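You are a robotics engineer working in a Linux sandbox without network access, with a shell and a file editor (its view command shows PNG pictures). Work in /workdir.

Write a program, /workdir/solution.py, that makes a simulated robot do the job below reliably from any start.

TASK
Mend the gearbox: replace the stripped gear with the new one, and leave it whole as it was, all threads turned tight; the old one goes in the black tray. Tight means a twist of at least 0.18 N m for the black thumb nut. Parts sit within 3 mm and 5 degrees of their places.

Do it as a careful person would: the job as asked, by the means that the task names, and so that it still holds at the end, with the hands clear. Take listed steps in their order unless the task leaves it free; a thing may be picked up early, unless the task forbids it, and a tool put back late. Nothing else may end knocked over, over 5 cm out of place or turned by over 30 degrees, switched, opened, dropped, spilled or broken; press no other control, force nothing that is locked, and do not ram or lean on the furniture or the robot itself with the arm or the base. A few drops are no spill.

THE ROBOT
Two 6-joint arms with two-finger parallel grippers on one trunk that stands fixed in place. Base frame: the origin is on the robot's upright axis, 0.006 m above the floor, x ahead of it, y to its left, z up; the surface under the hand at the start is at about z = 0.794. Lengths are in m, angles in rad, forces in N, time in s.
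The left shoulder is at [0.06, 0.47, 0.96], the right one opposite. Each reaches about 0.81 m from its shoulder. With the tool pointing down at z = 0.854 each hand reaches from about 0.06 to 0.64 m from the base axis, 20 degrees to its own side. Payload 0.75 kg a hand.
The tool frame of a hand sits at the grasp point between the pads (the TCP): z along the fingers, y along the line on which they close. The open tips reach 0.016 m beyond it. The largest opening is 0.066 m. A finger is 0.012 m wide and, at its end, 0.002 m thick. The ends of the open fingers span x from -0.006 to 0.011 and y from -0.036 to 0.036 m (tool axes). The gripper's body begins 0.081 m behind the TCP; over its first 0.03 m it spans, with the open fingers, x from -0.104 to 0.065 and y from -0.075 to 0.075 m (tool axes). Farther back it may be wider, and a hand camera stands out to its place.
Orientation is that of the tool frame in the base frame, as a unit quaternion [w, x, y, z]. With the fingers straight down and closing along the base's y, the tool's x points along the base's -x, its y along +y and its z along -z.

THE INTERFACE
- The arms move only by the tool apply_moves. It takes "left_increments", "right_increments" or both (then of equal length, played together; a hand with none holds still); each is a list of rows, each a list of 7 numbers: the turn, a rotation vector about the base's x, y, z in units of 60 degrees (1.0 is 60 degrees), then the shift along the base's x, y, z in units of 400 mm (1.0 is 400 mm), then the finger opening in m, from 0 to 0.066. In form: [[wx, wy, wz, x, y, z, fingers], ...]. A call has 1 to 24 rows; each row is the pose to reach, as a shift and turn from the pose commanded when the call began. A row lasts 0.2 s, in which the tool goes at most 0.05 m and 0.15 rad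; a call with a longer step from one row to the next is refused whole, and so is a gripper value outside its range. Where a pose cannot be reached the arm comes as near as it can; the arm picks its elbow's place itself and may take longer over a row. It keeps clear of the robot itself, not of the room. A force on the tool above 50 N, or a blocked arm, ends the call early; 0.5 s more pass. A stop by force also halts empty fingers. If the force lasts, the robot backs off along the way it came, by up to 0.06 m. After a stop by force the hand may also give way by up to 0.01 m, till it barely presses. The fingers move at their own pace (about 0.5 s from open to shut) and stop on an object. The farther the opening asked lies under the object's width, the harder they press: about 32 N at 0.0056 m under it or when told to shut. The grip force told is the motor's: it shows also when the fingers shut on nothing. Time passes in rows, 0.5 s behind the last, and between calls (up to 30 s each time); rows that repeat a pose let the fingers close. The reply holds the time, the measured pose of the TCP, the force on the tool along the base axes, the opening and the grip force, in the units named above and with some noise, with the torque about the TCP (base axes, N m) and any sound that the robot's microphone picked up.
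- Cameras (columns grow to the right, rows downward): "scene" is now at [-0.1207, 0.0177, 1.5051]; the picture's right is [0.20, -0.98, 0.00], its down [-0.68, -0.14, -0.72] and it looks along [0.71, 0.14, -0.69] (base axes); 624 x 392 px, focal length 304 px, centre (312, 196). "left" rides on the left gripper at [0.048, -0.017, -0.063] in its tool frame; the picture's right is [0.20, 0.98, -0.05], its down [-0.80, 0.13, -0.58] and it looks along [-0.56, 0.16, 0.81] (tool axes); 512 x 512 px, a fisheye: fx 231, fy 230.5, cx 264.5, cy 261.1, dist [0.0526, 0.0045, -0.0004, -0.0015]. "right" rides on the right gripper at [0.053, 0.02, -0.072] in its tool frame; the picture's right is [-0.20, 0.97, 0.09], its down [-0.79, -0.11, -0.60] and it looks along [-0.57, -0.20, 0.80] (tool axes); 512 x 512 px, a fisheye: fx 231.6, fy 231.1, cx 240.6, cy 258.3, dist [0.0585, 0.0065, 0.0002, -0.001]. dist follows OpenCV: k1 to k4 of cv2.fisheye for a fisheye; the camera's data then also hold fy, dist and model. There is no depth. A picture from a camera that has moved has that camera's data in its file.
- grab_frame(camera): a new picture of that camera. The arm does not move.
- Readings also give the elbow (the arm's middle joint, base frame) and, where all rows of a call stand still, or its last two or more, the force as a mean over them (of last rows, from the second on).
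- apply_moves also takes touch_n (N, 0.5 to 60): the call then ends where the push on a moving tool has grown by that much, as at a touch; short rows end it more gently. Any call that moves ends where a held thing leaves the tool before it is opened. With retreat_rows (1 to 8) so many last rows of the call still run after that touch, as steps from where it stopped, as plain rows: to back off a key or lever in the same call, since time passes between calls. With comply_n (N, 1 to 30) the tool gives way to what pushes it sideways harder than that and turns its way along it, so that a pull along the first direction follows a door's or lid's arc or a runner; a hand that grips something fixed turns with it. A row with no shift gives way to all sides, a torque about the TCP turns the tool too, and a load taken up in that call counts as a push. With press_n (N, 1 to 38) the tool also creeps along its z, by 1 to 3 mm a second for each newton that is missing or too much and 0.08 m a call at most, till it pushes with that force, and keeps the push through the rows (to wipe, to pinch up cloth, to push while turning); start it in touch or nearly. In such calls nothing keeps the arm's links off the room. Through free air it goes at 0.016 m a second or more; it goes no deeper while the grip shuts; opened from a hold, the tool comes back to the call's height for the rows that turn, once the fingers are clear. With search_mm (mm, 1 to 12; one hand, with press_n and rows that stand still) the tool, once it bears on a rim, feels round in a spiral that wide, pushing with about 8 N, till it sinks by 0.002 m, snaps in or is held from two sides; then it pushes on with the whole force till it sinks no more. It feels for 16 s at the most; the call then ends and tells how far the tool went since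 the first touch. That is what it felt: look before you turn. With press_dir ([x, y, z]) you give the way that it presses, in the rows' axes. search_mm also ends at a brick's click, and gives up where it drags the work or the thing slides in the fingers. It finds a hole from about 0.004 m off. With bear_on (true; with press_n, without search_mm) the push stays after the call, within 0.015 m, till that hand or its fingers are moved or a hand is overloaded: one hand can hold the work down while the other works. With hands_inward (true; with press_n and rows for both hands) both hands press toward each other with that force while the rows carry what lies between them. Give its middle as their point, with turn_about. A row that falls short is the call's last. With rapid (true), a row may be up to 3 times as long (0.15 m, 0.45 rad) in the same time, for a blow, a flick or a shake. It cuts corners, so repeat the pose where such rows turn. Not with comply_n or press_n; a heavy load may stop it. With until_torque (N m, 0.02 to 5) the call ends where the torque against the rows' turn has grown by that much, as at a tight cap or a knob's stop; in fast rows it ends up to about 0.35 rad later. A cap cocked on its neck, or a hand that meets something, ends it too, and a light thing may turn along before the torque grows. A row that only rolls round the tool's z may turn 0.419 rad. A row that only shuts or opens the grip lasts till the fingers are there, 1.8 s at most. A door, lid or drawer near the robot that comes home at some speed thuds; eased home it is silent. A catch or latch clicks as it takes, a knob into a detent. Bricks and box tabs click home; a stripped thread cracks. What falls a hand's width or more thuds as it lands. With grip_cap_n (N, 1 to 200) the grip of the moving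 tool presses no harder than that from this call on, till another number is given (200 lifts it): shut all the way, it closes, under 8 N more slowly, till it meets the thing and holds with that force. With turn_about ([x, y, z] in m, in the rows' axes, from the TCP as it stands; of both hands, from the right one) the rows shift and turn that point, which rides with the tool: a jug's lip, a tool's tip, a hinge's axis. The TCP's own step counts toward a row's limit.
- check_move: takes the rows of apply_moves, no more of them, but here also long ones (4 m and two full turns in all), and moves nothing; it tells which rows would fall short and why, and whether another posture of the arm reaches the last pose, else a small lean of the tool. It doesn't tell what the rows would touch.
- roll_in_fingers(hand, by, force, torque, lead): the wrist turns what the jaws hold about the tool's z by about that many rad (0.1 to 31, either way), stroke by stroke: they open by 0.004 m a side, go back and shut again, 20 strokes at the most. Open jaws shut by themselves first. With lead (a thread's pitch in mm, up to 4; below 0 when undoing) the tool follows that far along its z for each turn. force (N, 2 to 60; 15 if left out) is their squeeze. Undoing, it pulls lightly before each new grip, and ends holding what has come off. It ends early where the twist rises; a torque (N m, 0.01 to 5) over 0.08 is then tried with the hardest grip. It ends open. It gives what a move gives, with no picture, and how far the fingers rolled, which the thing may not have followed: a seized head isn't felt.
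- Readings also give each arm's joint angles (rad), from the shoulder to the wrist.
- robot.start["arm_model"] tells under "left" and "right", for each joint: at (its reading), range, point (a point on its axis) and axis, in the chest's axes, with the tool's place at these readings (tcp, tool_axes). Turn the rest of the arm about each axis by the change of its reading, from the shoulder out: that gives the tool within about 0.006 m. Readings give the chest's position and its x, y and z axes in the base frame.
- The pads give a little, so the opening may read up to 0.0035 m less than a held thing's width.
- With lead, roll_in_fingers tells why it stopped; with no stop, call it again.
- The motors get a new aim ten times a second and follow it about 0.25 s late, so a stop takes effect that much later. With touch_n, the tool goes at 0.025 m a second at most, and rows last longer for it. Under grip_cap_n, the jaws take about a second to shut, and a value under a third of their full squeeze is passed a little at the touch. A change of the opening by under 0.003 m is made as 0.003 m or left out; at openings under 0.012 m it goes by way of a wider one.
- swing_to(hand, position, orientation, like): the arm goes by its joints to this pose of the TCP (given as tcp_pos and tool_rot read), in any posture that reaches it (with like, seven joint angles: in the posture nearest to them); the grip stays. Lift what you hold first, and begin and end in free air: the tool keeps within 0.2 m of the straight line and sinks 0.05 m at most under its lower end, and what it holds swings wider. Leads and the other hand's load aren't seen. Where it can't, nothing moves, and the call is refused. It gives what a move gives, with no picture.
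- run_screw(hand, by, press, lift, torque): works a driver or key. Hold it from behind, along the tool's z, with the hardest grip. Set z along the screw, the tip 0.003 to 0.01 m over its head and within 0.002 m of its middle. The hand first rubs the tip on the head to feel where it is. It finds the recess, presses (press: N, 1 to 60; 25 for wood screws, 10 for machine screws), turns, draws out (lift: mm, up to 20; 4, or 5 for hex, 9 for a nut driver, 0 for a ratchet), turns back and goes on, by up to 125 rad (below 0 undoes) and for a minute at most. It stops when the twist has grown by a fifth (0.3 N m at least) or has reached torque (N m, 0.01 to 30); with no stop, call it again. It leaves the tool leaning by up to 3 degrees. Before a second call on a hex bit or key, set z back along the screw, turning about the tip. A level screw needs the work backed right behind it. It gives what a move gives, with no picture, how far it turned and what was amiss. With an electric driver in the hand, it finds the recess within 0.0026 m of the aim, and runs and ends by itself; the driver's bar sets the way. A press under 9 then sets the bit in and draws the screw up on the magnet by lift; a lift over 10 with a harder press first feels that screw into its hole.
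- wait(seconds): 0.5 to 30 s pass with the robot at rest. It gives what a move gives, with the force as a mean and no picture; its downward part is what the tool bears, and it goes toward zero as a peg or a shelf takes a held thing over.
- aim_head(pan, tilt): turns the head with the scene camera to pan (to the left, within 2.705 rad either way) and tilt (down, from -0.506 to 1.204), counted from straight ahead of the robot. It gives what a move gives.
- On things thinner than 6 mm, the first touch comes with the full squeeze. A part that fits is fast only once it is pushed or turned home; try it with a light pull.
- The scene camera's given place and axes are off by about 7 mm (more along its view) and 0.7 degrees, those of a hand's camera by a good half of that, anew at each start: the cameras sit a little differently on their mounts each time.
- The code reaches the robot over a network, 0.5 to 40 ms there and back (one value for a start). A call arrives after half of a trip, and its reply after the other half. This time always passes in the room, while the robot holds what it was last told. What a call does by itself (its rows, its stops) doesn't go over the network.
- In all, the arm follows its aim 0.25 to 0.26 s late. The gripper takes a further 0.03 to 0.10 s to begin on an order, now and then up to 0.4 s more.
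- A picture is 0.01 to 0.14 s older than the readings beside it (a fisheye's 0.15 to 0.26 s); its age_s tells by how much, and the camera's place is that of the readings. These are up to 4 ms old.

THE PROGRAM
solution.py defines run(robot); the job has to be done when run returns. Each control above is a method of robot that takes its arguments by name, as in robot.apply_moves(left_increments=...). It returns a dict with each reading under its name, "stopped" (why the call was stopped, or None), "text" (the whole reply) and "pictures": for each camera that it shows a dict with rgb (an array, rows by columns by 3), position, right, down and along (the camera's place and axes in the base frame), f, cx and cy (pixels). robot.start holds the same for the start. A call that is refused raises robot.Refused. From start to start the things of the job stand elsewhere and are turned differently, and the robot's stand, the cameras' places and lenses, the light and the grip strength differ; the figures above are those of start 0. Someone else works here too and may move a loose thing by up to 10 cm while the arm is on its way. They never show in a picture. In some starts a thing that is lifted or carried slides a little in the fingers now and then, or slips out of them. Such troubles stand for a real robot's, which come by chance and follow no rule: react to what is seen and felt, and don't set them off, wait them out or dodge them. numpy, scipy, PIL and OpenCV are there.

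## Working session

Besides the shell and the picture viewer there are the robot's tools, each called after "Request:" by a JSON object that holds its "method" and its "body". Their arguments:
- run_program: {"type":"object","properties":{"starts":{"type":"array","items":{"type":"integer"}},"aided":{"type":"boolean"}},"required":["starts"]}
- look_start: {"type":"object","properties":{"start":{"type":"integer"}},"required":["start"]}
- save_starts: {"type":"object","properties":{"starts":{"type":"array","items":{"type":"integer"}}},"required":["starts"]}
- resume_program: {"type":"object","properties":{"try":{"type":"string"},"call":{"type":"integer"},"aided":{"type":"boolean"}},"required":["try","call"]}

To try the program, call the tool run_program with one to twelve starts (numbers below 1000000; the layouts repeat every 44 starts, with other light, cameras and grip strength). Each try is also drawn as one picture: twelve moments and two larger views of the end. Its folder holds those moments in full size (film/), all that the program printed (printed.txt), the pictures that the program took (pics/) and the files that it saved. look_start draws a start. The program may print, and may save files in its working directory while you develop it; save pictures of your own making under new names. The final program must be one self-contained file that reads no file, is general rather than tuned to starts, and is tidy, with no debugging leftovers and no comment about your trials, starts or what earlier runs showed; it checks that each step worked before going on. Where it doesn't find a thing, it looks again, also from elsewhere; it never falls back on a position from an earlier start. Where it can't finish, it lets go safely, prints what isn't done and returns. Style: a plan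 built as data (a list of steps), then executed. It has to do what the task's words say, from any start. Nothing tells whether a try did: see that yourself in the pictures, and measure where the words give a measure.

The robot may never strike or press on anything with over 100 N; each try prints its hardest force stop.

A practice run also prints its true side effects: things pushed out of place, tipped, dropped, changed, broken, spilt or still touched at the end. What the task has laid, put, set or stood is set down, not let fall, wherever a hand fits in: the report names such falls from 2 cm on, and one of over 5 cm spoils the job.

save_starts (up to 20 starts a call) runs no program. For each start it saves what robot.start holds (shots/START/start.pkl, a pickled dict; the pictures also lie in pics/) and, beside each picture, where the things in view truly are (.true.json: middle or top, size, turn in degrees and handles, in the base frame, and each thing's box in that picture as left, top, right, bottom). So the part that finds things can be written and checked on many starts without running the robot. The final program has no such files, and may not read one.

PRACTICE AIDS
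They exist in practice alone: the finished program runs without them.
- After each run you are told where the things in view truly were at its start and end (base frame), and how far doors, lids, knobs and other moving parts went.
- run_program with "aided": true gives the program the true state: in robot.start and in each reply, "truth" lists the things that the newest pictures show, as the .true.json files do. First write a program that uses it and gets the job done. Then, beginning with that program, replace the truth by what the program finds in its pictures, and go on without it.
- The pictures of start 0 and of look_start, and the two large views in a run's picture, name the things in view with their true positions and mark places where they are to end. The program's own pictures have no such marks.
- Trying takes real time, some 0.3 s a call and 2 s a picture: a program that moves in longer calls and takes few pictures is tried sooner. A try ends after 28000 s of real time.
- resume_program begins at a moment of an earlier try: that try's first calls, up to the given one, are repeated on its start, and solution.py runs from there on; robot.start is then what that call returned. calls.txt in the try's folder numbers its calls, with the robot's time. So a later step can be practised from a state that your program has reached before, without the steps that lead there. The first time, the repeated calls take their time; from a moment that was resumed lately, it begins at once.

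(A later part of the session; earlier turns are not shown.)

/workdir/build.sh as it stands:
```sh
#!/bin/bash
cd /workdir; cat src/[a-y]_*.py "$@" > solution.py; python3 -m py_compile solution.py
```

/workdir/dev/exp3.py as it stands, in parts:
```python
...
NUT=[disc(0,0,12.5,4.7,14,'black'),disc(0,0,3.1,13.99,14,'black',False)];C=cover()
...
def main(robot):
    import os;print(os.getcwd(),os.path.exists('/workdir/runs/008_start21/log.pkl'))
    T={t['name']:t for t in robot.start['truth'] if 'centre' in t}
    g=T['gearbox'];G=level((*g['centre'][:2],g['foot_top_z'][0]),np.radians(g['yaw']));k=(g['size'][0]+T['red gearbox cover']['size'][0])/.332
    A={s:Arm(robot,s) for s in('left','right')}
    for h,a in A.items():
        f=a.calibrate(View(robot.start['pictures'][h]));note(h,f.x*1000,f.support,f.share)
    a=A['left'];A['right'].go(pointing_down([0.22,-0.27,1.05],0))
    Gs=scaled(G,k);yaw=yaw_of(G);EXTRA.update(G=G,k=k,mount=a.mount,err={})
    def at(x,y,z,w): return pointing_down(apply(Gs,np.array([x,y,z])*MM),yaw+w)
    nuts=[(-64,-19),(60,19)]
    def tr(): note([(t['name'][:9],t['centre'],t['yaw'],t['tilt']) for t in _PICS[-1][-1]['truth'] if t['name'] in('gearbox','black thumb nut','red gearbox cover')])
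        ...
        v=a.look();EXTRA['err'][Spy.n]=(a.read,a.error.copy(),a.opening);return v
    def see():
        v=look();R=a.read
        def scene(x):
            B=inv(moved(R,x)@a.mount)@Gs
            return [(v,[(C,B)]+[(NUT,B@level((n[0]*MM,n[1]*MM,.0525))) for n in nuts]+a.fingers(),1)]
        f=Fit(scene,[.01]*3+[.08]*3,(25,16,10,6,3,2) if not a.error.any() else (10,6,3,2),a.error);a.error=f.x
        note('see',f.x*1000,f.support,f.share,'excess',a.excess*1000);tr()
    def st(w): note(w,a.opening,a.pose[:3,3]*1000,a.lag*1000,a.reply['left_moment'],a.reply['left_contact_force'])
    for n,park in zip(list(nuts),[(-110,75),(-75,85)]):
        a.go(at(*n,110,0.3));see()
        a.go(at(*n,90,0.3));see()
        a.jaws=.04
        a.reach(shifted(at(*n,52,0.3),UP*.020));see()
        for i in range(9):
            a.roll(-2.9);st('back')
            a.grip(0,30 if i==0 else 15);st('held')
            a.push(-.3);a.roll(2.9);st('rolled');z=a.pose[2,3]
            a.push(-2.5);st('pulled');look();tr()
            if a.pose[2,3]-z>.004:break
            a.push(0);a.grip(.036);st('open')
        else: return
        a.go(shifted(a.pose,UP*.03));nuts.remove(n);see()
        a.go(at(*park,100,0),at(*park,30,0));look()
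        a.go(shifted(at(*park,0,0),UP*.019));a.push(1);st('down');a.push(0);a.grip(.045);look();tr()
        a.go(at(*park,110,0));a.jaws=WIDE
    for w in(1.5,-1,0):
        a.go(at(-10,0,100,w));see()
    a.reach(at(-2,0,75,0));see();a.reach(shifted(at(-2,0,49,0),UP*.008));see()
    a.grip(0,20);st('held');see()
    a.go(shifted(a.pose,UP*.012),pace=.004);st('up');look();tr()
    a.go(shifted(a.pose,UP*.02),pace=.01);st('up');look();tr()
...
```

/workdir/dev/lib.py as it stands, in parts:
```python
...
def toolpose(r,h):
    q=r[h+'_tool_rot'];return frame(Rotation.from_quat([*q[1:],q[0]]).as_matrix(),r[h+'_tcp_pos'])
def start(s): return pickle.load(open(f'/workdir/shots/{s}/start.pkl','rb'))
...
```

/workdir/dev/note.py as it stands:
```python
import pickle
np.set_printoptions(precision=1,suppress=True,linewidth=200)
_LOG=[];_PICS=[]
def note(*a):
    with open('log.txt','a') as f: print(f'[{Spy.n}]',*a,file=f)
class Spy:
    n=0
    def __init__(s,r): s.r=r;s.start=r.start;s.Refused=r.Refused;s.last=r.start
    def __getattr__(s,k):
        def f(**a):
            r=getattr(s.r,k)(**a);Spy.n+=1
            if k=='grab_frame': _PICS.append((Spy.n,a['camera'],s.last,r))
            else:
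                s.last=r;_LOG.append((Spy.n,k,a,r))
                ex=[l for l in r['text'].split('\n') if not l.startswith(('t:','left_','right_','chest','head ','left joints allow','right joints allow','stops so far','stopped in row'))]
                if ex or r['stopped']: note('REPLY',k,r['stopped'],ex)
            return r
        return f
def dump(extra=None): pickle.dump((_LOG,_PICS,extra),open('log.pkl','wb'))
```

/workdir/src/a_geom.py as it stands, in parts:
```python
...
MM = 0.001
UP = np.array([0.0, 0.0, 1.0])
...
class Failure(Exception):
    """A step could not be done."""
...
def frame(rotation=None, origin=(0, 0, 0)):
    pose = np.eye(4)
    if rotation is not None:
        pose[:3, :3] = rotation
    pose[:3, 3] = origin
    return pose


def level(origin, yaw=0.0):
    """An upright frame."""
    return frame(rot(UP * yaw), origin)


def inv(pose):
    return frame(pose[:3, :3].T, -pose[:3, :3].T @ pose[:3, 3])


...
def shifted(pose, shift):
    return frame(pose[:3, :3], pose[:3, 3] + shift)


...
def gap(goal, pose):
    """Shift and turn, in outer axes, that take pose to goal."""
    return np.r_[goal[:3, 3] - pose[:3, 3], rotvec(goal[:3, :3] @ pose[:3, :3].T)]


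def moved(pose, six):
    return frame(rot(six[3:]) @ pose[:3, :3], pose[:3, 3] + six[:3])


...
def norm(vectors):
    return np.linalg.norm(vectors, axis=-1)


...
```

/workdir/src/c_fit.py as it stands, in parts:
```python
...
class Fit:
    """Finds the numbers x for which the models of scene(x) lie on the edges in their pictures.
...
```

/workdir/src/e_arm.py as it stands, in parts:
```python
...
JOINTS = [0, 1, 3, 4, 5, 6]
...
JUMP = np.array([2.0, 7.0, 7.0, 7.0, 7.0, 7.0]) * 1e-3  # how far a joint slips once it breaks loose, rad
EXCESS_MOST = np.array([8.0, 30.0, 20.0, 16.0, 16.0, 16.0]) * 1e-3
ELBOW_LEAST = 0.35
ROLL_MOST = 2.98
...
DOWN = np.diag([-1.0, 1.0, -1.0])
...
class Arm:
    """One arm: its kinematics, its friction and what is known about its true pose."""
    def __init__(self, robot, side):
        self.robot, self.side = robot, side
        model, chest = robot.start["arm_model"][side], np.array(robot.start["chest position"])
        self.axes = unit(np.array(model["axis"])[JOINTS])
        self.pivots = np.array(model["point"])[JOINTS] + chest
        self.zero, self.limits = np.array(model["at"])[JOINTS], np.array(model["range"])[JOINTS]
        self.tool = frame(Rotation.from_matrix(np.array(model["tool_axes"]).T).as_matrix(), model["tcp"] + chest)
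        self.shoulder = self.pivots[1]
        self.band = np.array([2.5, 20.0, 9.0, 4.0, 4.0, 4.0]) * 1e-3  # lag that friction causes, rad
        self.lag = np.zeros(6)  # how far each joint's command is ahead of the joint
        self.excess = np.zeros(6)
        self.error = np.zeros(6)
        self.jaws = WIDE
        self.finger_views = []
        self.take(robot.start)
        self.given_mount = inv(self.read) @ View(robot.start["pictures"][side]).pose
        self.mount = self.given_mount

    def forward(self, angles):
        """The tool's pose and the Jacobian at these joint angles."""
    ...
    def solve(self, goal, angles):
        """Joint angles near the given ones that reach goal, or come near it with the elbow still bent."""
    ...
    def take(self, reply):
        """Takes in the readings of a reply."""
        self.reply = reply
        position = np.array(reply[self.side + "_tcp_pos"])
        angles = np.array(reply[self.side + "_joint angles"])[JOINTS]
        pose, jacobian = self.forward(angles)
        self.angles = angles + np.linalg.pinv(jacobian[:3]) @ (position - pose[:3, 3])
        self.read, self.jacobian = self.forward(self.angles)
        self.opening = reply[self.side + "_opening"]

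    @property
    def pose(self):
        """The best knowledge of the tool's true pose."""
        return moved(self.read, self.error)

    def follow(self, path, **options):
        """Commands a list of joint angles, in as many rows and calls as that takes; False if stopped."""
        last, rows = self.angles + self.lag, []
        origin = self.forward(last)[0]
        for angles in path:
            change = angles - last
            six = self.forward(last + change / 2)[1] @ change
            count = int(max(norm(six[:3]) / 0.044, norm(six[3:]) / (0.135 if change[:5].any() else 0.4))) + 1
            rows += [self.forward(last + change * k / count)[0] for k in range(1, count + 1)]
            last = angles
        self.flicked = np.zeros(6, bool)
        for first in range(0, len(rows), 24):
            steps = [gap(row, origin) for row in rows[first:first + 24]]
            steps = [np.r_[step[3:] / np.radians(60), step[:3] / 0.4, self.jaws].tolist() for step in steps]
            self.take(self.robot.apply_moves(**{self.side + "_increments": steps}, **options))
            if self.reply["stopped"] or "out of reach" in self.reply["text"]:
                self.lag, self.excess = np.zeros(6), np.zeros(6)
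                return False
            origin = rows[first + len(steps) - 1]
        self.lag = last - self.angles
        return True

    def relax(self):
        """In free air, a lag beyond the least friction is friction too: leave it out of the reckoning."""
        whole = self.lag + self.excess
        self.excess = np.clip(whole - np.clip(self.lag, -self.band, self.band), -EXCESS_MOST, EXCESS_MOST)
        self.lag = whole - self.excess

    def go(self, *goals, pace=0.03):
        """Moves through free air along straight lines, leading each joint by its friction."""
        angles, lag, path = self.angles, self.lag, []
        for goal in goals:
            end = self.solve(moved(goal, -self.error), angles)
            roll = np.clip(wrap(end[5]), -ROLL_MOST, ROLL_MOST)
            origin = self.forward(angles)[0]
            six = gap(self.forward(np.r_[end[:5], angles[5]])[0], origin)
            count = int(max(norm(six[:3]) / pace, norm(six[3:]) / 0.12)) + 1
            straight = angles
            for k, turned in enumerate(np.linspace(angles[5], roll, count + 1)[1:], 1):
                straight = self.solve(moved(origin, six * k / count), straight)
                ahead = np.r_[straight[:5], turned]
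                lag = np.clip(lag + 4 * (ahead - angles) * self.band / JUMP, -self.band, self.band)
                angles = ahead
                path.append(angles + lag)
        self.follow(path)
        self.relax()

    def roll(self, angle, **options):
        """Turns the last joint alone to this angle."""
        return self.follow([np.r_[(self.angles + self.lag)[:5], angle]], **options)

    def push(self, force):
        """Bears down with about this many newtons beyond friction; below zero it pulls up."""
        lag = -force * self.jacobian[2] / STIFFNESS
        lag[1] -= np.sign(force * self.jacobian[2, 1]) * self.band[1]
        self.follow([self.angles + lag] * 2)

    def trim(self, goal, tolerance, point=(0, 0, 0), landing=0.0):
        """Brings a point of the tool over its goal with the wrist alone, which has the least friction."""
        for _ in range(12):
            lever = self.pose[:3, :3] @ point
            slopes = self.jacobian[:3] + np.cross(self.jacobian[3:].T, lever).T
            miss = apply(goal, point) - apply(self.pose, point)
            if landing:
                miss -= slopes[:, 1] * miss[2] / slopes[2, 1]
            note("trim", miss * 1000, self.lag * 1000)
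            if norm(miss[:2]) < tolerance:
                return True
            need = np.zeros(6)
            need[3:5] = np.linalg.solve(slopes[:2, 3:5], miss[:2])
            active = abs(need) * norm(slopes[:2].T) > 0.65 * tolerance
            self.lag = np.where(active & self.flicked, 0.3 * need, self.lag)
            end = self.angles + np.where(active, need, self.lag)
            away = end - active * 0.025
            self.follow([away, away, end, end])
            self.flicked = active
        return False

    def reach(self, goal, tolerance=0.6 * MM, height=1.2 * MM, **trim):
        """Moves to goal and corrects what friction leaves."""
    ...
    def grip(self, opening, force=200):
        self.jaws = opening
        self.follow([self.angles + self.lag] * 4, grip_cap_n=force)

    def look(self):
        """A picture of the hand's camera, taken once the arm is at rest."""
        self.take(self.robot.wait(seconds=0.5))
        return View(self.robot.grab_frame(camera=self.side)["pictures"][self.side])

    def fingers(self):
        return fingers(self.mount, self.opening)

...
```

```bash
cd /workdir && grep -v "^\[[0-9]*\] \[(" runs/009_start21/log.txt | head -70 | cut -c1-210
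```

```text
[0] left [ 2.   3.7  3.3  0.   9.1 -5.9] 137 0.9856115107913669
[0] right [  3.   -6.9   2.2   0.7  12.8 -15.8] 116 0.8111888111888111
[4] see [  0.2  -1.9   1.8  -1.1 -37.6  -3.3] 172 0.945054945054945 excess [  3.4   0.    0.  -16.  -16.    7.6]
[7] see [  0.1  -1.8   1.2   0.1 -38.8  -4.3] 168 0.9032258064516129 excess [  3.4   0.    0.  -16.  -16.    7.6]
[8] reach [  0.6  -3.7   2.2 -15.2 -10.9  -2.3] [  2.5  14.5   9.   -0.  -17.6   3.6]
[9] reach [  1.1  -2.8   2.4 -10.9  -8.6  -3.6] [  3.5 -20.    6.3   4.  -11.2   0.3]
[10] reach [ 1.5 -0.2  0.9 -5.8 -6.2  3.3] [  0.6 -20.   -6.3   3.8 -10.9  -2.4]
[10] trim [ 1.5 -0.2  0.9] [  0.6 -20.   -6.3   3.8 -10.9  -2.4]
[11] trim [-0.2  0.3 -0. ] [  0.2 -20.7  -1.6   0.9  -6.1   4.6]
[13] see [  0.1  -1.6   1.3  -1.2 -33.7  -4.8] 166 0.8829787234042553 excess [  8.   -6.7   0.7 -13.9 -16.    7.6]
[14] back 0.04 [372.8 154.9 867.4] [  2.5 -21.2  20.1 -11.9 -41.4   8. ] [-0.03, -0.1, 0.0] [-0.9, 1.8, -1.6]
[15] held 0.0228 [373.3 155.4 867.8] [  4.3 -20.8  20.9 -12.6 -43.   13. ] [0.03, -0.13, 0.06] [-1.1, 2.9, 0.4]
[17] rolled 0.0228 [371.3 153.8 875.8] [ -1.7 -21.2  26.9  -9.1 -48.2  22. ] [-0.11, -0.15, 0.01] [-4.4, 3.0, -6.0]
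[18] pulled 0.0228 [369.9 152.9 884. ] [  0.4 -32.7  18.8  -6.9 -42.9  -2. ] [0.09, -0.24, 0.01] [-3.1, 2.0, -9.7]
[23] see [   3.   -21.    40.9  294.5 -134.6 -109.2] 48 0.2727272727272727 excess [  8.  -30.   10.4 -13.9 -16.    7.6]
[25] REPLY apply_moves stopped in row 7 (left hand): the force on the tool passed its limit at 59 N (the readings are from after the stop); the commanded pose is now the measured one []
[28] REPLY apply_moves stopped in row 3 (left hand): the force on the tool passed its limit at 65 N (the readings are from after the stop); the commanded pose is now the measured one []
[29] down 0.023 [435.2 148.7 916.1] [-0.2 26.1  3.  -5.8  0.2 -4. ] [-0.04, 0.11, -0.03] [-2.7, 2.6, 5.6]
[35] REPLY apply_moves stopped in row 6 (left hand): the force on the tool passed its limit at 68 N (the readings are from after the stop); the commanded pose is now the measured one []
[37] see [ 25.7 -12.4  19.7 148.5 203.  -93.1] 11 0.06547619047619048 excess [0. 0. 0. 0. 0. 0.]
[38] REPLY apply_moves stopped in row 6 (left hand): the arm was blocked (hand on something outside); the commanded pose is now the measured one []
[40] see [ 20.2  -1.2  51.2  64.4 163.9 276.4] 52 0.2653061224489796 excess [0. 0. 0. 0. 0. 0.]
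[41] REPLY apply_moves stopped in row 4 (left hand): the force on the tool passed its limit at 50 N (the readings are from after the stop); the commanded pose is now the measured one []
[41] reach [ -66.1  -75.5  -44.5   -2.6   35.8 -374.1] [0. 0. 0. 0. 0. 0.]
[42] REPLY apply_moves stopped in row 7 (left hand): the force on the tool passed its limit at 50 N (the readings are from after the stop); the commanded pose is now the measured one []
[42] reach [ -68.8  -69.9  -45.6  -34.3   60.2 -200. ] [0. 0. 0. 0. 0. 0.]
[43] REPLY apply_moves stopped in row 8 (left hand): the force on the tool passed its limit at 50 N (the readings are from after the stop); the commanded pose is now the measured one []
[43] reach [ -69.8  -67.4  -45.8  -48.    64.3 -113.7] [0. 0. 0. 0. 0. 0.]
[44] REPLY apply_moves stopped in row 7 (left hand): the force on the tool passed its limit at 50 N (the readings are from after the stop); the commanded pose is now the measured one []
[44] reach [-70.1 -66.1 -46.  -59.2  69.9 -76.1] [0. 0. 0. 0. 0. 0.]
[45] REPLY apply_moves stopped in row 7 (left hand): the force on the tool passed its limit at 52 N (the readings are from after the stop); the commanded pose is now the measured one []
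[45] reach [-70.2 -65.6 -45.9 -66.   69.4 -61.6] [0. 0. 0. 0. 0. 0.]
[46] REPLY apply_moves stopped in row 7 (left hand): the force on the tool passed its limit at 54 N (the readings are from after the stop); the commanded pose is now the measured one []
[46] reach [-70.1 -65.5 -45.7 -72.6  70.4 -52. ] [0. 0. 0. 0. 0. 0.]
[46] trim [-70.1 -65.5 -45.7] [0. 0. 0. 0. 0. 0.]
[47] trim [-22.1  -2.4 -55.3] [ 15.    4.   -4.4  38.8  11.3 -19. ]
[48] trim [  2.3   6.1 -58.4] [ -0.4   4.   -4.2  11.2  21.5 -29. ]
[49] trim [ -0.    3.3 -57.1] [ -0.9   4.7  -4.6 -16.8  11.1 -26. ]
[50] trim [  1.9   0.4 -55.9] [ -2.1   4.6  -4.5  -5.9  -5.2 -29. ]
[51] trim [  0.3  -0.2 -55.4] [ -2.1   4.5  -4.8  -0.5  -1.2 -24. ]
[53] see [ 15.2  -5.9   2.4 -83.3 -12.2 126.8] 7 0.03664921465968586 excess [0. 0. 0. 0. 0. 0.]
[54] back 0.04 [370.1  24.6 873.9] [  1.   -4.2  32.7  -0.8 -55.3 -46. ] [-0.13, -0.11, 0.07] [-4.7, 5.7, 0.5]
[55] held 0.0 [370.   25.1 873.8] [  0.5  -4.2  33.2   3.2 -57.8 -41. ] [-0.09, -0.1, 0.09] [-4.0, 5.2, -0.1]
[57] rolled 0.0 [367.4  22.2 885.7] [ -6.6 -22.   43.9  13.9 -63.6 -30. ] [-0.06, -0.21, 0.06] [-3.4, 2.0, -2.7]
[58] pulled 0.0 [368.4  16.6 903.4] [  0.1 -36.4  49.7  10.1 -66.7 -39. ] [-0.08, -0.13, 0.06] [-1.8, 2.4, -2.0]
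[63] see [ 11.   -1.2  -3.9 -11.1 -68.3   3.8] 8 0.19047619047619047 excess [  0.  -29.6  20.    0.  -16.  -16. ]
[69] down 0.0 [462.4 148.1 811.7] [ -0.2  20.7   2.5  -0.6 -39.2 -10. ] [-0.12, -0.15, 0.02] [-6.1, 6.2, 1.0]
[77] see [   7.4   -2.4   -5.4   52.1 -100.5   37.7] 22 0.10328638497652583 excess [ -6.3 -30.   20.    5.9 -16.  -16. ]
[80] see [ 19.2  -3.    4.6 103.9  42.9  45.6] 15 0.06944444444444445 excess [ -6.3 -30.   20.    5.9 -16.  -16. ]
[83] see [21.9  7.2  9.9 88.8 61.9 61.5] 28 0.12556053811659193 excess [ -6.3 -30.   20.    5.9 -16.  -16. ]
[84] reach [  4.2  -6.5  -6.7 -24.  -21.8  -7.7] [  2.5  20.    5.   -4.  -52.8  -1.6]
[85] reach [  4.7  -7.   -0.8 -32.1 -27.6  -4.6] [  2.5  20.   10.6  -3.7 -50.3  -7.6]
[86] reach [  4.4  -6.6  -0.7 -32.4 -26.   -3. ] [  2.5  20.   12.2  -0.8 -49.9  -7.6]
[87] reach [  4.5  -6.6  -0.6 -33.9 -24.7  -2.7] [  1.9  20.   12.1   4.  -50.   -9.6]
[88] reach [  4.4  -6.5  -0.7 -32.2 -25.8  -2.9] [ -0.5  20.   12.4   4.  -49.8  -7.6]
[89] reach [  4.4  -6.5  -0.7 -32.2 -25.8  -2.9] [  1.6  20.   12.4   4.  -49.8  -7.6]
[89] trim [ 4.4 -6.5 -0.7] [  1.6  20.   12.4   4.  -49.8  -7.6]
[90] trim [ 4.1 -5.8 -0.1] [ -0.6  18.2  13.1   7.9 -35.9  -9.6]
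[91] trim [ 3.  -4.3 -0.2] [  1.8  18.4  12.6   1.  -25.6 -23.6]
[92] trim [3.4 1.8 2.6] [-4.3 11.8 12.2 -5.7  1.2 -9.6]
[93] trim [ 1.9 -0.7  3.8] [-4.9 11.5  8.4 -5.1 -2.  -9.6]
[94] trim [-0.1 -0.2  4.5] [-4.   9.6  8.5 -1.3  0.4 -4.6]
[96] see [ 25.7   6.6  12.4 192.4 198.   67. ] 39 0.12956810631229235 excess [ -3.   -7.8  20.   13.6 -16.  -16. ]
[97] reach [  2.2   0.5   1.7  -5.9 -12.2  -5.2] [  0.2 -20.   15.3  -4.  -16.6   3.5]
[98] reach [ 0.5 -0.2  0.8 -7.  -0.6  0.6] [ -2.5 -20.   11.8   3.1 -10.1  -5.1]
[98] trim [ 0.5 -0.2  0.8] [ -2.5 -20.   11.8   3.1 -10.1  -5.1]
[100] see [ 25.4   9.4  10.6 128.3 180.5 -13.6] 51 0.13972602739726028 excess [ -5.6 -16.5  20.    4.7 -16.  -16. ]
[101] held 0.02 [382.9  97.3 852.5] [11.  -6.7 14.7 18.9 -2.1  9.9] [0.03, -0.1, -0.28] [7.5, -2.3, 0.1]
[103] see [ 25.6  10.4   5.9 106.4  63.9 -32.8] 13 0.05603448275862069 excess [ -5.6 -16.5  20.    4.7 -16.  -16. ]
[104] up 0.0163 [382.   97.9 851.5] [ -0.  -29.1   1.1   4.   -3.7   3.7] [-0.09, -0.09, -0.21] [1.8, -0.5, -12.7]
```

```bash
cd /workdir && cat > dev/lagchk.py <<'E'
from lib import *
def note(*a):pass
class R:pass
def lags(run,h,s,upto=999):
    L=pickle.load(open(f'/workdir/runs/{run}/log.pkl','rb'))[0]
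    r=R();r.start=start(s);a=Arm(r,h)
    c=frame(DOWN,r.start[h+'_tcp_pos']);out=[]
    for n,k,args,rep in L:
        if n>upto:break
        if k=='apply_moves' and h+'_increments' in args:
            row=np.array(args[h+'_increments'][-1]);c=moved(c,np.r_[row[3:6]*.4,row[:3]*np.pi/3])
        a.take(rep)
        if rep['stopped'] or k=='roll_in_fingers': c=toolpose(rep,h)
        q=a.solve(c,a.angles);q2=a.solve(toolpose(rep,h),a.angles)
        print(n,k[:5],(q-a.angles)*1000,(q2-np.array(rep[h+'_joint angles'])[JOINTS])*1000,a.angles[5].round(2),rep[h+'_contact_force'],rep[h+'_moment'],'STOP' if rep['stopped'] else '')
np.set_printoptions(precision=0)
lags('009_start21','left',21,22)
lags('008_start21','left',21,19)
E
python3 dev/lagchk.py; python3 - <<'E'
import pickle
for s in range(8):
    r=pickle.load(open(f'/workdir/shots/{s}/start.pkl','rb'));print(r['left_tool_rot'],r['left_tcp_pos'],r['right_tool_rot'],r['right_tcp_pos'],r['left_contact_force'])
E
```

```text
1 apply [  1.  -8.  10.  -1. -13.  -0.] [-1. -1.  2.  1. -1. -1.] 0.86 [-0.8, 0.4, -0.9] [-0.01, -0.06, 0.03] 
2 apply [  1.   6.  -2.  -8. -20.   2.] [-0. -1.  0. -0.  1.  0.] -0.78 [-2.1, 1.0, 1.7] [0.14, 0.1, 0.02] 
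3 wait [  2.   6.  -2. -10. -17.   6.] [ 0. -1.  1. -0. -1. -2.] -0.78 [-2.5, 1.8, 1.0] [-0.01, 0.0, 0.02] 
5 apply [  1.  11.   3.  -6. -22.   3.] [-0.  1. -0.  1.  2. -2.] -0.79 [-0.1, -1.2, 2.2] [0.16, 0.12, 0.02] 
6 wait [  1.  10.   2.  -8. -20.   4.] [-0. -0. -1. -1.  2.  1.] -0.79 [1.2, -1.2, 3.3] [0.15, 0.11, 0.0] 
8 apply [  6.  15.   7.  -8. -26.   7.] [-0.  0.  1. -0.  0. -0.] -0.79 [-0.6, 0.7, 9.4] [0.14, 0.0, 0.04] 
9 apply [  8. -23.   4.  -2. -20.   4.] [-1. -0.  1.  0.  2. -2.] -0.79 [5.0, -3.5, -0.3] [0.12, 0.1, 0.03] 
10 apply [  5. -26.  -8.  -2. -20.   2.] [ 1. -2.  0. -2.  1. -0.] -0.79 [0.3, 0.5, -3.2] [0.03, -0.02, -0.01] 
11 apply [  5. -27.  -4.  -5. -15.   8.] [ 1. -1.  0. -0.  1.  0.] -0.8 [0.4, -1.1, -3.2] [-0.08, -0.14, -0.03] 
12 wait [  5. -27.  -4.  -5. -15.   8.] [ 1. -1.  0. -0.  1.  0.] -0.8 [0.2, -0.2, -1.6] [-0.08, -0.17, -0.06] 
14 apply [ -3. -15.  -2.   7. -21.  -9.] [ 0. -0. -0. -0.  0. -1.] -2.91 [-0.9, 1.8, -1.6] [-0.03, -0.1, 0.0] 
15 apply [ -1. -15.  -1.   6. -23.  -4.] [-1. -0. -2.  1.  1.  0.] -2.91 [-1.1, 2.9, 0.4] [0.03, -0.13, 0.06] 
16 apply [ -6. -15.  -6.   7. -19.  -7.] [-1.  0. -2.  0.  1. -2.] -2.92 [-4.8, 2.6, -9.8] [0.12, -0.16, 0.02] 
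17 apply [ -6. -10.  -3.   5. -18.  10.] [ 0.  2. -2. -0.  1. -1.] 2.88 [-4.4, 3.0, -6.0] [-0.11, -0.15, 0.01] 
18 apply [ -3. -20. -12.   6. -12. -13.] [-0. -1.  1. -1. -1. -0.] 2.88 [-3.1, 2.0, -9.7] [0.09, -0.24, 0.01] 
19 wait [ -3. -20. -11.   7. -13. -11.] [-0. -1.  2. -1.  1. -1.] 2.88 [-3.5, 2.6, -7.1] [-0.06, -0.17, 0.02] 
21 apply [ -6. -44. -13.   9.  -7.  -4.] [-0. -1.  1.  1.  1. -1.] 2.88 [-0.6, -0.1, -11.9] [0.07, -0.15, -0.04] 
22 wait [ -6. -44.  -9.  10. -12.  -4.] [-1. -0.  2.  1. -1. -1.] 2.88 [0.1, -0.4, -11.5] [-0.03, -0.13, -0.08] 
1 apply [  1.  -8.  10.  -1. -13.  -0.] [-1. -1.  2.  1. -1. -1.] 0.86 [-0.8, 0.4, -0.9] [-0.01, -0.06, 0.03] 
2 apply [  1.  10.  -8.  -6. -21.  -1.] [-0. -0. -0. -0. -1.  1.] -0.78 [-4.7, 3.7, 0.8] [0.14, 0.09, 0.02] 
3 wait [  2.  10.  -9.  -6. -17.   2.] [-0.  0. -0. -0.  0.  0.] -0.78 [-3.5, 3.1, 2.3] [0.16, 0.1, -0.01] 
5 apply [ -0.  15. -14.  -2. -14.  -0.] [-1. -1.  2.  1.  0. -3.] -0.79 [-4.3, 3.1, 0.6] [0.1, 0.08, 0.0] 
6 wait [  1.   9. -11.  -6. -13.   6.] [ 0. -2.  4. -1. -3.  1.] -0.8 [-4.3, 2.5, 0.1] [0.05, 0.03, -0.02] 
8 apply [  7.   8.  12. -10. -28.  16.] [ 0. -1.  2. -2. -0.  1.] -0.8 [1.6, -0.3, 6.3] [0.1, 0.02, -0.02] 
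9 apply [  8. -26.   6.  -8. -23.  11.] [-1. -0. -2.  0.  2. -1.] -0.78 [4.2, -3.6, -1.0] [0.03, 0.04, 0.01] 
10 apply [  8. -27.  -4.  -8. -17.  10.] [-0. -1.  1.  0. -2. -1.] -0.79 [-1.2, 0.6, -3.2] [-0.11, -0.11, -0.03] 
11 apply [  6. -27.  -1.  -5. -14.  10.] [-1. -2.  3.  1. -3. -3.] -0.79 [2.4, -1.3, -2.7] [-0.06, -0.15, -0.05] 
12 apply [  5. -27.  -1.  -5.  -7.  10.] [ 1. -1.  1. -2. -1. -0.] -0.79 [4.2, -4.9, -1.3] [-0.13, -0.14, -0.05] 
13 apply [  5. -27.  -2.  -2. -15.   8.] [ 1. -1.  1.  0.  0. -2.] -0.79 [0.6, -1.3, -3.7] [-0.05, -0.14, -0.03] 
14 apply [  5. -27.  -1.  -7. -10.   8.] [ 1. -0.  0. -0.  0.  0.] -0.79 [2.3, -3.5, -2.3] [-0.07, -0.12, 0.01] 
15 apply [  5. -27.  -1.  -4. -13.   6.] [ 1. -1.  1. -2. -0. -1.] -0.79 [1.9, -0.3, -2.6] [-0.1, -0.12, -0.05] 
16 wait [  5. -27.  -1.  -4. -13.   6.] [ 1. -1.  1. -2. -0. -1.] -0.79 [0.5, -1.0, -2.2] [-0.08, -0.13, -0.01] 
18 apply [  5. -27.  -1.  -5. -14.   6.] [-1. -0.  0.  2. -0. -2.] -0.79 [2.8, -2.1, 0.9] [0.02, -0.05, 0.02] 
19 wait [  5. -27.  -1.  -5. -14.   6.] [-1. -0.  0.  2. -0. -2.] -0.79 [3.8, -1.9, 0.2] [0.04, -0.13, 0.06] 
[-0.003, 0.0, 1.0, 0.004] [0.3136, 0.1663, 1.061] [-0.005, 0.0, 1.0, -0.006] [0.3442, -0.0831, 1.0336] [-0.1, 0.4, -0.5]
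[-0.004, 0.001, 1.0, 0.004] [0.3121, 0.1671, 1.0454] [-0.003, -0.001, 1.0, -0.006] [0.2777, -0.0835, 1.0679] [-0.2, 0.2, -0.2]
[-0.003, 0.0, 1.0, 0.005] [0.3155, 0.1623, 1.0398] [-0.004, -0.001, 1.0, -0.006] [0.3425, -0.0889, 1.0411] [0.2, -0.4, -0.4]
[-0.004, 0.0, 1.0, 0.003] [0.3301, 0.2572, 1.0636] [-0.003, -0.001, 1.0, -0.007] [0.2894, -0.0254, 1.0519] [-0.2, 0.0, 0.0]
[-0.004, 0.0, 1.0, 0.003] [0.2976, 0.1924, 1.0968] [-0.004, 0.0, 1.0, -0.007] [0.2778, -0.0832, 1.0883] [-0.4, -0.9, 0.9]
[-0.004, 0.0, 1.0, 0.004] [0.3347, 0.2519, 1.1053] [-0.005, -0.001, 1.0, -0.007] [0.2879, -0.0324, 1.0607] [0.3, 0.6, -0.7]
[-0.005, 0.0, 1.0, 0.002] [0.3799, 0.3977, 1.078] [-0.002, 0.0, 1.0, -0.004] [0.3539, -0.0223, 1.0219] [0.1, 0.3, 0.3]
[-0.003, -0.001, 1.0, 0.004] [0.3133, 0.165, 1.0808] [-0.004, -0.002, 1.0, -0.006] [0.2859, -0.0491, 1.0681] [0.2, 0.1, 0.3]
```

```bash
cd /workdir && cat > dev/lagchk.py <<'E'
from lib import *
def note(*a):pass
class R:pass
def lags(run,h,s,upto=999,hyp=0,step=1):
    L=pickle.load(open(f'/workdir/runs/{run}/log.pkl','rb'))[0]
    r=R();r.start=start(s);a=Arm(r,h)
    c=frame(DOWN,r.start[h+'_tcp_pos']);c2=toolpose(r.start,h);out=[]
    for n,k,args,rep in L:
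        if n>upto:break
        if k=='apply_moves' and h+'_increments' in args:
            row=np.array(args[h+'_increments'][-1]);six=np.r_[row[3:6]*.4,row[:3]*np.pi/3];c=moved(c,six);c2=moved(c2,six)
        else: continue
        a.take(rep)
        if rep['stopped'] or k=='roll_in_fingers': c=c2=toolpose(rep,h)
        print(n,k[:5],(a.solve(c,a.angles)-a.angles)*1000,(a.solve(c2,a.angles)-a.angles)*1000,f'{a.angles[5]:.2f}','STOP' if rep['stopped'] else '', 'OOR' if 'out of reach' in rep['text'] else '')
np.set_printoptions(formatter={'float':lambda x:f'{x:4.0f}'})
lags('009_start21','left',21,95)
E
python3 dev/lagchk.py | awk 'NR<14 || NR>32'
```

```text
2 apply [   1    6   -2   -8  -20    2] [   6    6   -2  -20  -20   10] -0.78  
5 apply [   1   11    3   -6  -22    3] [   6   11    3  -18  -22   11] -0.79  
8 apply [   6   15    7   -8  -26    7] [  11   15    7  -21  -26   16] -0.79  
9 apply [   8  -23    4   -2  -20    4] [  13  -23    4  -15  -20   13] -0.79  
10 apply [   5  -26   -8   -2  -20    2] [  10  -26   -9  -15  -20   11] -0.79  
11 apply [   5  -27   -4   -5  -15    8] [  10  -27   -4  -18  -15   17] -0.80  
14 apply [  -3  -15   -2    7  -21   -9] [  -6  -21    8   14  -35  -17] -2.91  
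15 apply [  -1  -15   -1    6  -23   -4] [  -4  -20    9   13  -36  -12] -2.91  
16 apply [  -6  -15   -6    7  -19   -7] [  -8  -21    4   14  -32  -14] -2.92  
17 apply [  -6  -10   -3    5  -18   10] [ -10  -13    3   15  -26   -1] 2.88  
18 apply [  -3  -20  -12    6  -12  -13] [  -8  -24   -6   17  -20  -23] 2.88  
21 apply [  -6  -44  -13    9   -7   -4] [ -10  -48   -7   19  -15  -12] 2.88  
24 apply [ -33   31  -16  -30  -54   -9] [ -29   32  -20  -43  -50   -1] -0.56  
54 apply [  13   -6   27  -24  -44  -10] [  13   -6   27  -24  -44  -10] -2.85  
55 apply [  12   -6   27  -20  -47   -5] [  12   -6   27  -20  -47   -5] -2.86  
56 apply [  12  -23   31  -24  -48    4] [  12  -23   31  -24  -48    4] -2.83  
57 apply [   7  -28   46  -10  -65    6] [   7  -28   46  -10  -65    6] 2.93  
58 apply [  13  -42   51  -13  -67   -5] [  13  -42   51  -13  -67   -5] 2.97  
61 apply [  12  -55   56  -18  -63  -10] [  12  -55   56  -18  -63  -10] 3.02  
64 apply [ -14    1   20   28  -17  -39] [ -14    1   20   28  -17  -39] 0.12  
65 apply [  -1   20    1   -7   -2  -12] [  -1   20    1   -7   -2  -12] -1.18  
68 apply [  -0   19   -1   -3    0  -10] [  -0   19   -1   -3    0  -10] -1.18  
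69 apply [   2   21  -14   -7   10   -8] [   2   21  -14   -7   10   -8] -1.18  
70 apply [   2   -0  -15   -6   14   -5] [   2   -0  -15   -6   14   -5] -1.17  
71 apply [   3    0  -10   -4    8   -6] [   3    0  -10   -4    8   -6] -1.17  
74 apply [   5  -38    6   -6    2  -15] [   5  -38    6   -6    2  -15] -1.17  
75 apply [  -7  -45   43   29  -42  -21] [  -7  -45   43   29  -42  -21] 0.50  
78 apply [   9  -39   26  -23  -25   -5] [   9  -39   26  -23  -25   -5] -2.08  
81 apply [   3  -24   11   -2   -6   -3] [   3  -24   11   -2   -6   -3] -1.03  
84 apply [   7   21  -10   -7   -1   -3] [   7   21  -10   -7   -1   -3] -1.00  
85 apply [   8   24   -4   -7    1   -9] [   8   24   -4   -7    1   -9] -1.00  
86 apply [   9   25   -2   -4    2   -9] [   9   25   -2   -4    2   -9] -1.00  
87 apply [   8   26   -2    5    2  -11] [   8   26   -2    5    2  -11] -1.00  
88 apply [   6   27   -2    7    2   -9] [   6   27   -2    7    2   -9] -1.00  
89 apply [   8   29   -2    9    2   -9] [   8   29   -2    9    2   -9] -1.00  
90 apply [   5   27   -1   13   15  -11] [   5   27   -1   13   15  -11] -1.00  
91 apply [   8   27   -1    6    1  -25] [   8   27   -1    6    1  -25] -0.98  
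92 apply [   2   20   -2   -1   10  -11] [   2   20   -2   -1   10  -11] -1.00  
93 apply [   1   20   -6   -0    9  -11] [   1   20   -6   -0    9  -11] -1.00  
94 apply [   2   18   -6    0   12   -6] [   2   18   -6    0   12   -6] -1.00  
```

```bash
cd /workdir && grep "^\[[0-9]*\] \[(" runs/009_start21/log.txt | sed -n 3,5p | cut -c1-260; python3 - <<'E'
s=open('src/e_arm.py').read()
a=s.index('    def follow(');b=s.index('    def go(')
s=s[:a]+'''    @property
    def lag(self):
        return self.aim - self.angles

    def follow(self, path, **options):
        """Commands a list of joint angles, in as many rows and calls as that takes; False if stopped."""
        origin, rows = self.forward(self.aim + SAG)[0], []
        for angles in path:
            change = angles - self.aim
            six = self.forward(self.aim + change / 2)[1] @ change
            count = int(max(norm(six[:3]) / 0.044, norm(six[3:]) / (0.135 if change[:5].any() else 0.4))) + 1
            rows += [self.forward(self.aim + SAG + change * k / count)[0] for k in range(1, count + 1)]
            self.aim = angles
        self.flicked = np.zeros(6, bool)
        for first in range(0, len(rows), 24):
            steps = [gap(row, origin) for row in rows[first:first + 24]]
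            steps = [np.r_[step[3:] / np.radians(60), step[:3] / 0.4, self.jaws].tolist() for step in steps]
            self.take(self.robot.apply_moves(**{self.side + "_increments": steps}, **options))
            if self.reply["stopped"] or "out of reach" in self.reply["text"]:
                self.aim = self.angles - SAG
                return False
            origin = rows[first + len(steps) - 1]
        return True

    def relax(self):
        """In free air, a lag beyond friction is an error in the reckoned aim: drop it."""
        self.aim = self.angles + np.clip(self.lag, -self.band, self.band)

'''+s[b:]
s=s.replace("EXCESS_MOST = np.array([8.0, 30.0, 20.0, 16.0, 16.0, 16.0]) * 1e-3\n","SAG = np.array([0.0, -12.0, -12.0, 0.0, 0.0, 0.0]) * 1e-3  # lag that bears the arm's weight, rad\n")
s=s.replace("        self.excess = np.zeros(6)\n","").replace("        self.lag = np.zeros(6)  # how far each joint's command is ahead of the joint\n","")
s=s.replace("        self.take(robot.start)\n","        self.take(robot.start)\n        self.aim = self.angles - SAG / 2\n")
s=s.replace("self.lag = np.where(active & self.flicked, 0.3 * need, self.lag)","self.aim = np.where(active & self.flicked, self.angles + 0.3 * need, self.aim)")
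s=s.replace("(self.angles + self.lag)[:5]","self.aim[:5]").replace("self.angles + self.lag","self.aim")
s=s.replace("        self.follow(path)\n        self.relax()\n","        self.follow(path)\n        note(\"go\", self.lag * 1000, round(self.angles[5], 2))\n        self.relax()\n")
open('src/e_arm.py','w').write(s)
s=open('dev/exp3.py').read()
s=s.replace("    import os;print(os.getcwd(),os.path.exists('/workdir/runs/008_start21/log.pkl'))\n","")
a=s.index('    def see():');b=s.index('    def st(')
s=s[:a]+'''    H={n:.0525 for n in nuts}
    def see(m=None):
        v=look();R=a.read
        def scene(x):
            B=inv(moved(R,x[:6])@a.mount)@Gs
            return [(v,[(C,B)]+[(NUT,B@level(np.array((n[0]*MM,n[1]*MM,H[n]))+(x[6:] if n==m else 0))) for n in nuts]+a.fingers(),1+(m is not None))]
        f=Fit(scene,[.01]*3+[.08]*3+[.003]*3,(25,16,10,6,3,2) if not a.error.any() else (16,10,6,3,2),np.r_[a.error,0,0,0]);a.error=f.x[:6]
        if m:H[m]+=f.x[8]
        note('see',f.x*1000,f.support,round(f.share,2),H.get(m));tr()
        if f.share<.5:raise Failure('lost')
'''+s[b:]
a=s.index("        a.reach(shifted(at(*n,52,0.3)");b=s.index("        a.go(at(*park,100,0)")
s=s[:a]+'''        a.reach(shifted(at(*n,52,0.3),UP*.020));see(n)
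        for i in range(9):
            a.roll(-2.9);st('back')
            a.grip(0,30 if i==0 else 15);st('held');z=a.pose[2,3]
            a.push(-.3);a.roll(2.9);st('rolled')
            if i>1:a.push(-1.5);st('pulled')
            H[n]+=a.pose[2,3]-z;see(n)
            if H[n]>.0605:break
            a.push(0);a.grip(.036);st('open')
        else: return
        a.go(shifted(a.pose,UP*.03));nuts.remove(n);look();tr()
'''+s[b:]
open('dev/exp3.py','w').write(s)
E
./build.sh dev/note.py dev/exp3.py
```

```text
[13] [('gearbox', [0.374, 0.091, 0.82], -106.0, 0), ('red gearb', [0.374, 0.09, 0.839], -106.0, 0), ('black thu', [0.373, 0.156, 0.85], -175.0, 0), ('black thu', [0.376, 0.03, 0.849], 24.0, 0)]
[20] [('gearbox', [0.371, 0.092, 0.829], -103.0, 7), ('red gearb', [0.373, 0.09, 0.848], -103.0, 7), ('black thu', [0.369, 0.153, 0.866], 154.0, 7), ('black thu', [0.378, 0.029, 0.851], 27.0, 7)]
[23] [('gearbox', [0.369, 0.1, 0.843], -100.0, 17), ('red gearb', [0.372, 0.095, 0.861], -100.0, 17), ('black thu', [0.367, 0.155, 0.889], 154.0, 17), ('black thu', [0.381, 0.035, 0.855], 31.0, 17)]
```

Request:
{"method": "run_program", "body": {"starts": [21], "aided": true}}

```text
start 21: the program ran to its end; ended at 153 s after 93 calls; force stops 0; side effects: pusher nut0 was turned back after it was tightened; picture: runs/010_start21/film.png
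truly, at the start (base frame, m): gearbox middle [0.374, 0.091, 0.82], turned -106.0 degrees; blue gear middle [0.39, 0.125, 0.813], turned -106.0 degrees; new gear middle [0.457, -0.097, 0.803], turned 78.0 degrees; green gear middle [0.375, 0.072, 0.827], turned -106.0 degrees; orange pusher rod middle [0.351, 0.041, 0.83], turned -106.0 degrees; red gearbox cover middle [0.374, 0.091, 0.839], turned -106.0 degrees; black thumb nut middle [0.373, 0.156, 0.85], turned -175.0 degrees; black thumb nut middle [0.376, 0.03, 0.849], turned 24.0 degrees; stripped gear middle [0.382, 0.098, 0.82], turned -106.0 degrees; black tray top [0.41, 0.282, 0.795], turned -18.0 degrees; white spares tray middle [0.459, -0.081, 0.796], turned -81.0 degrees; black tray middle [0.41, 0.282, 0.803], turned -18.0 degrees; dart magazine middle [0.701, -0.03, 0.805], turned -93.0 degrees
truly, at the end (base frame, m): gearbox middle [0.369, 0.091, 0.82], turned -102.0 degrees; blue gear middle [0.383, 0.126, 0.813], turned -102.0 degrees; new gear middle [0.457, -0.097, 0.803], turned 78.0 degrees; green gear middle [0.371, 0.073, 0.827], turned -102.0 degrees; orange pusher rod middle [0.349, 0.041, 0.83], turned -102.0 degrees; red gearbox cover middle [0.369, 0.091, 0.839], turned -103.0 degrees; black thumb nut middle [0.365, 0.156, 0.853], turned 107.0 degrees; black thumb nut middle [0.375, 0.031, 0.849], turned 28.0 degrees; stripped gear middle [0.377, 0.1, 0.82], turned -103.0 degrees; black tray top [0.41, 0.282, 0.795], turned -18.0 degrees; black tray middle [0.41, 0.282, 0.803], turned -18.0 degrees; white spares tray middle [0.459, -0.081, 0.796], turned -81.0 degrees; dart magazine middle [0.701, -0.03, 0.805], turned -93.0 degrees; balance charger middle [0.733, 0.268,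 0.808], turned -91.0 degrees; black banana plug middle [0.748, 0.229, 0.807], turned -1.0 degrees; red banana plug middle [0.762, 0.229, 0.807], turned -1.0 degrees
```

```bash
cd /workdir && sed -e "s/('red gearb[^)]*), //" -e "s/, ('black thu[^)]*)]$//" runs/010_start21/log.txt | head -56 | cut -c1-170
```

```text
[0] left [ 2.   3.7  3.3  0.   9.1 -5.9] 137 0.9856115107913669
[0] right [  3.   -6.9   2.2   0.7  12.8 -15.8] 116 0.8111888111888111
[1] go [-0.4 -4.3 32.9 -1.2 -8.6  1.6] 0.89
[2] go [-1.2 17.4  4.9 -4.1 -7.6 -0.4] -0.77
[4] see [  0.1  -1.9   2.   -2.4 -34.7  -2.8   0.    0.    0. ] 171 0.95 None
[4] [('gearbox', [0.374, 0.091, 0.82], -106.0, 0), ('black thu', [0.373, 0.156, 0.85], -175.0, 0)
[5] go [-0.  15.9 10.2 -2.7 -4.6  1.6] -0.79
[7] see [  0.   -2.1   1.2  -1.5 -36.4  -4.2   0.    0.    0. ] 172 0.91 None
[7] [('gearbox', [0.374, 0.091, 0.82], -106.0, 0), ('black thu', [0.373, 0.156, 0.85], -175.0, 0)
[8] go [ 5.7 16.6  9.6 -7.8 -4.7 12.6] -0.8
[8] reach [-0.3 -0.7  1.3  0.1 -4.8  3.6] [ 2.5 16.6  9.  -4.  -4.   4. ]
[9] go [  3.  -24.9  10.2  -1.4  -4.5  -1.4] -0.78
[9] reach [-0.3 -0.6  1.8 -4.5 -1.4 -4.8] [  2.5 -20.    9.   -1.4  -4.   -1.4]
[10] go [  1.4 -19.5   7.2  -2.3  -2.2  -0.4] -0.79
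[10] reach [ 1.3  1.   0.2  4.3 -3.5  1.8] [  1.4 -19.5   7.2  -2.3  -2.2  -0.4]
[10] trim [1.3 1.  0.2] [  1.4 -19.5   7.2  -2.3  -2.2  -0.4]
[11] trim [0.9 0.4 0.1] [  1.  -17.9   4.9  -4.1   0.3   0.6]
[12] trim [ 0.3 -0.4  0.1] [  1.3 -17.7   4.7   0.1   0.   -0.4]
[14] see [  0.2  -2.5   1.3  -1.9 -33.5  -5.5  -0.7  -0.4   1.6] 225 0.9 0.054055442500265415
[14] [('gearbox', [0.374, 0.091, 0.82], -106.0, 0), ('black thu', [0.373, 0.156, 0.85], -175.0, 0)
[15] back 0.04 [371.5 156.4 863. ] [  1.  -17.9  10.3  -5.  -16.5 -11. ] [-0.1, -0.15, 0.03] [-1.5, 1.0, -2.8]
[16] held 0.023 [371.4 156.1 863.5] [  1.1 -17.8  11.9  -6.9 -18.7   1. ] [0.16, -0.01, 0.04] [1.4, -0.6, 0.2]
[18] rolled 0.023 [370.4 156.9 865.5] [  0.8 -21.7   6.2  -2.5 -18.6  11. ] [-0.16, 0.39, 0.0] [-1.8, 1.2, -1.9]
[20] see [  2.4  -1.2   1.   37.9  -0.2 -20.3  -0.2   0.1  -1.2] 270 0.96 0.054837056014200775
[20] [('gearbox', [0.373, 0.091, 0.82], -105.0, 0), ('black thu', [0.371, 0.156, 0.851], 158.0, 0)
[22] open 0.0359 [371.4 157.7 866.3] [ -0.4  -0.4   4.4  -5.1 -10.3  -0. ] [0.12, 0.11, -0.02] [0.7, -1.2, 0.9]
[23] back 0.0359 [372.5 155.8 867.1] [ -2.1   0.4   6.5  -4.   -3.5 -11. ] [-0.08, -0.1, -0.03] [-0.8, 0.1, -0.8]
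[24] held 0.0235 [372.3 156.7 867.1] [-0.4 -0.2  7.4 -5.2 -8.6  2. ] [-0.05, 0.02, 0.0] [0.5, 0.1, -0.4]
[26] rolled 0.0232 [371.3 156.4 869.8] [ -0.7 -20.5   6.8  -3.2 -16.1   6. ] [-0.18, 0.07, -0.01] [-1.2, 2.0, -6.6]
[28] see [  4.8  -0.9   1.2  40.2  -1.9 -35.2  -0.7  -0.2  -1.7] 265 0.94 0.055862019935608076
[28] [('gearbox', [0.372, 0.091, 0.82], -104.0, 0), ('black thu', [0.369, 0.156, 0.852], 133.0, 0)
[30] open 0.0361 [372.  156.3 870.2] [-1.2 -0.8  1.7 -5.5 -6.9 -0. ] [0.08, 0.12, -0.01] [0.9, -1.3, 1.3]
[31] back 0.0361 [372.7 154.9 872.2] [ -2.3  -0.7   9.1  -5.1 -11.9 -11. ] [-0.08, -0.16, 0.0] [-2.4, 2.9, -0.9]
[32] held 0.023 [373.4 155.6 872.1] [ -0.5  -0.9   9.1  -4.2 -11.8  -1. ] [-0.1, -0.06, 0.02] [-2.7, 1.6, -0.6]
[34] rolled 0.0232 [373.  155.1 875.3] [ -0.2 -19.9   7.8  -2.9 -14.7  17. ] [-0.17, -0.04, 0.01] [-2.2, 2.8, -7.9]
[35] pulled 0.023 [372.9 154.6 876.7] [ -1.1 -28.2   0.3   1.5  -4.9  -6. ] [-0.02, -0.17, 0.06] [0.1, 0.5, -8.8]
[37] see [  7.   -0.3  -0.5  30.9  -1.  -55.   -0.5   0.   -3.6] 251 0.9 0.056821829115449536
[37] [('gearbox', [0.37, 0.091, 0.821], -103.0, 1), ('black thu', [0.367, 0.155, 0.855], 107.0, 1)
[39] open 0.0361 [373.6 154.5 876.2] [-1.1  0.1  3.8 -5.5 -9.2 -0. ] [0.12, 0.14, 0.01] [3.3, -1.8, 1.1]
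[40] back 0.0361 [374.  153.6 877.8] [ -1.    0.3   9.4  -7.4 -13.9 -10. ] [-0.15, -0.11, 0.04] [-2.7, 2.7, -0.4]
[41] held 0.0 [374.  153.7 878.1] [ -0.8   0.1  10.7  -7.3 -16.3   1. ] [0.01, 0.01, 0.01] [-4.3, 2.4, -0.3]
[43] rolled 0.0 [373.9 151.7 882.1] [ -1.2 -21.4  12.9  -4.8 -15.8  17. ] [-0.11, -0.13, 0.03] [-1.2, 1.0, -3.1]
[44] pulled 0.0 [375.1 150.  886.8] [  0.1 -28.   11.8  -0.5 -14.3  -4. ] [0.1, 0.11, -0.01] [3.2, -3.8, -2.3]
[46] see [  9.   -1.2   1.7  40.3  -9.6 -60.7   0.4   1.2  -6.1] 221 0.88 0.059388598382170824
[46] [('gearbox', [0.369, 0.091, 0.82], -102.0, 0), ('black thu', [0.365, 0.156, 0.853], 107.0, 0)
[48] open 0.0361 [377.2 148.3 892.1] [ -0.1  -0.1  11.2  -2.  -14.5  -0. ] [0.13, 0.09, -0.01] [1.9, -1.7, 0.0]
[49] back 0.0361 [376.1 148.4 890.9] [ -0.3  -0.    6.5  -5.1 -11.4  -4. ] [-0.04, -0.02, 0.04] [-2.6, 2.0, 0.4]
[50] held 0.0 [376.5 148.9 890.9] [ -0.2   0.1   6.3  -2.  -11.5  -3. ] [-0.08, -0.04, 0.0] [-2.7, 2.3, -0.7]
[52] rolled 0.0 [376.  147.4 894.8] [ -2.3 -20.2  10.5  -1.8 -14.6  13. ] [-0.07, -0.13, 0.0] [-0.9, 0.4, -2.4]
[53] pulled 0.0 [376.  145.6 898.9] [  0.2 -28.8  10.1  -5.2 -14.5   2. ] [-0.07, -0.09, -0.01] [0.1, 0.1, -3.7]
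[55] see [  9.   -1.6   1.9  44.2 -10.5 -61.2   0.3   0.8  -8.7] 225 0.89 0.05865669473279664
[55] [('gearbox', [0.369, 0.091, 0.82], -102.0, 0), ('black thu', [0.365, 0.156, 0.853], 107.0, 0)
[57] open 0.0361 [375.4 145.1 900.8] [-0.5  0.6  4.8 -1.2 -9.4 -0. ] [0.1, 0.14, 0.04] [2.1, -0.5, 1.1]
[58] back 0.0361 [376.  143.3 901.7] [ -0.6  -0.1   9.3  -5.2  -7.5 -10. ] [-0.1, -0.09, 0.03] [-1.9, 1.9, -0.3]
[59] held 0.0002 [375.8 143.4 901.7] [ 0.  -0.4  9.6 -7.  -9.1  4. ] [0.06, 0.09, 0.02] [-0.7, -0.4, -0.9]
[61] rolled 0.0002 [375.7 142.2 906.1] [ -1.7 -20.2  12.1  -0.4 -15.9  10. ] [-0.12, -0.13, 0.05] [-1.9, 1.3, -3.0]
```

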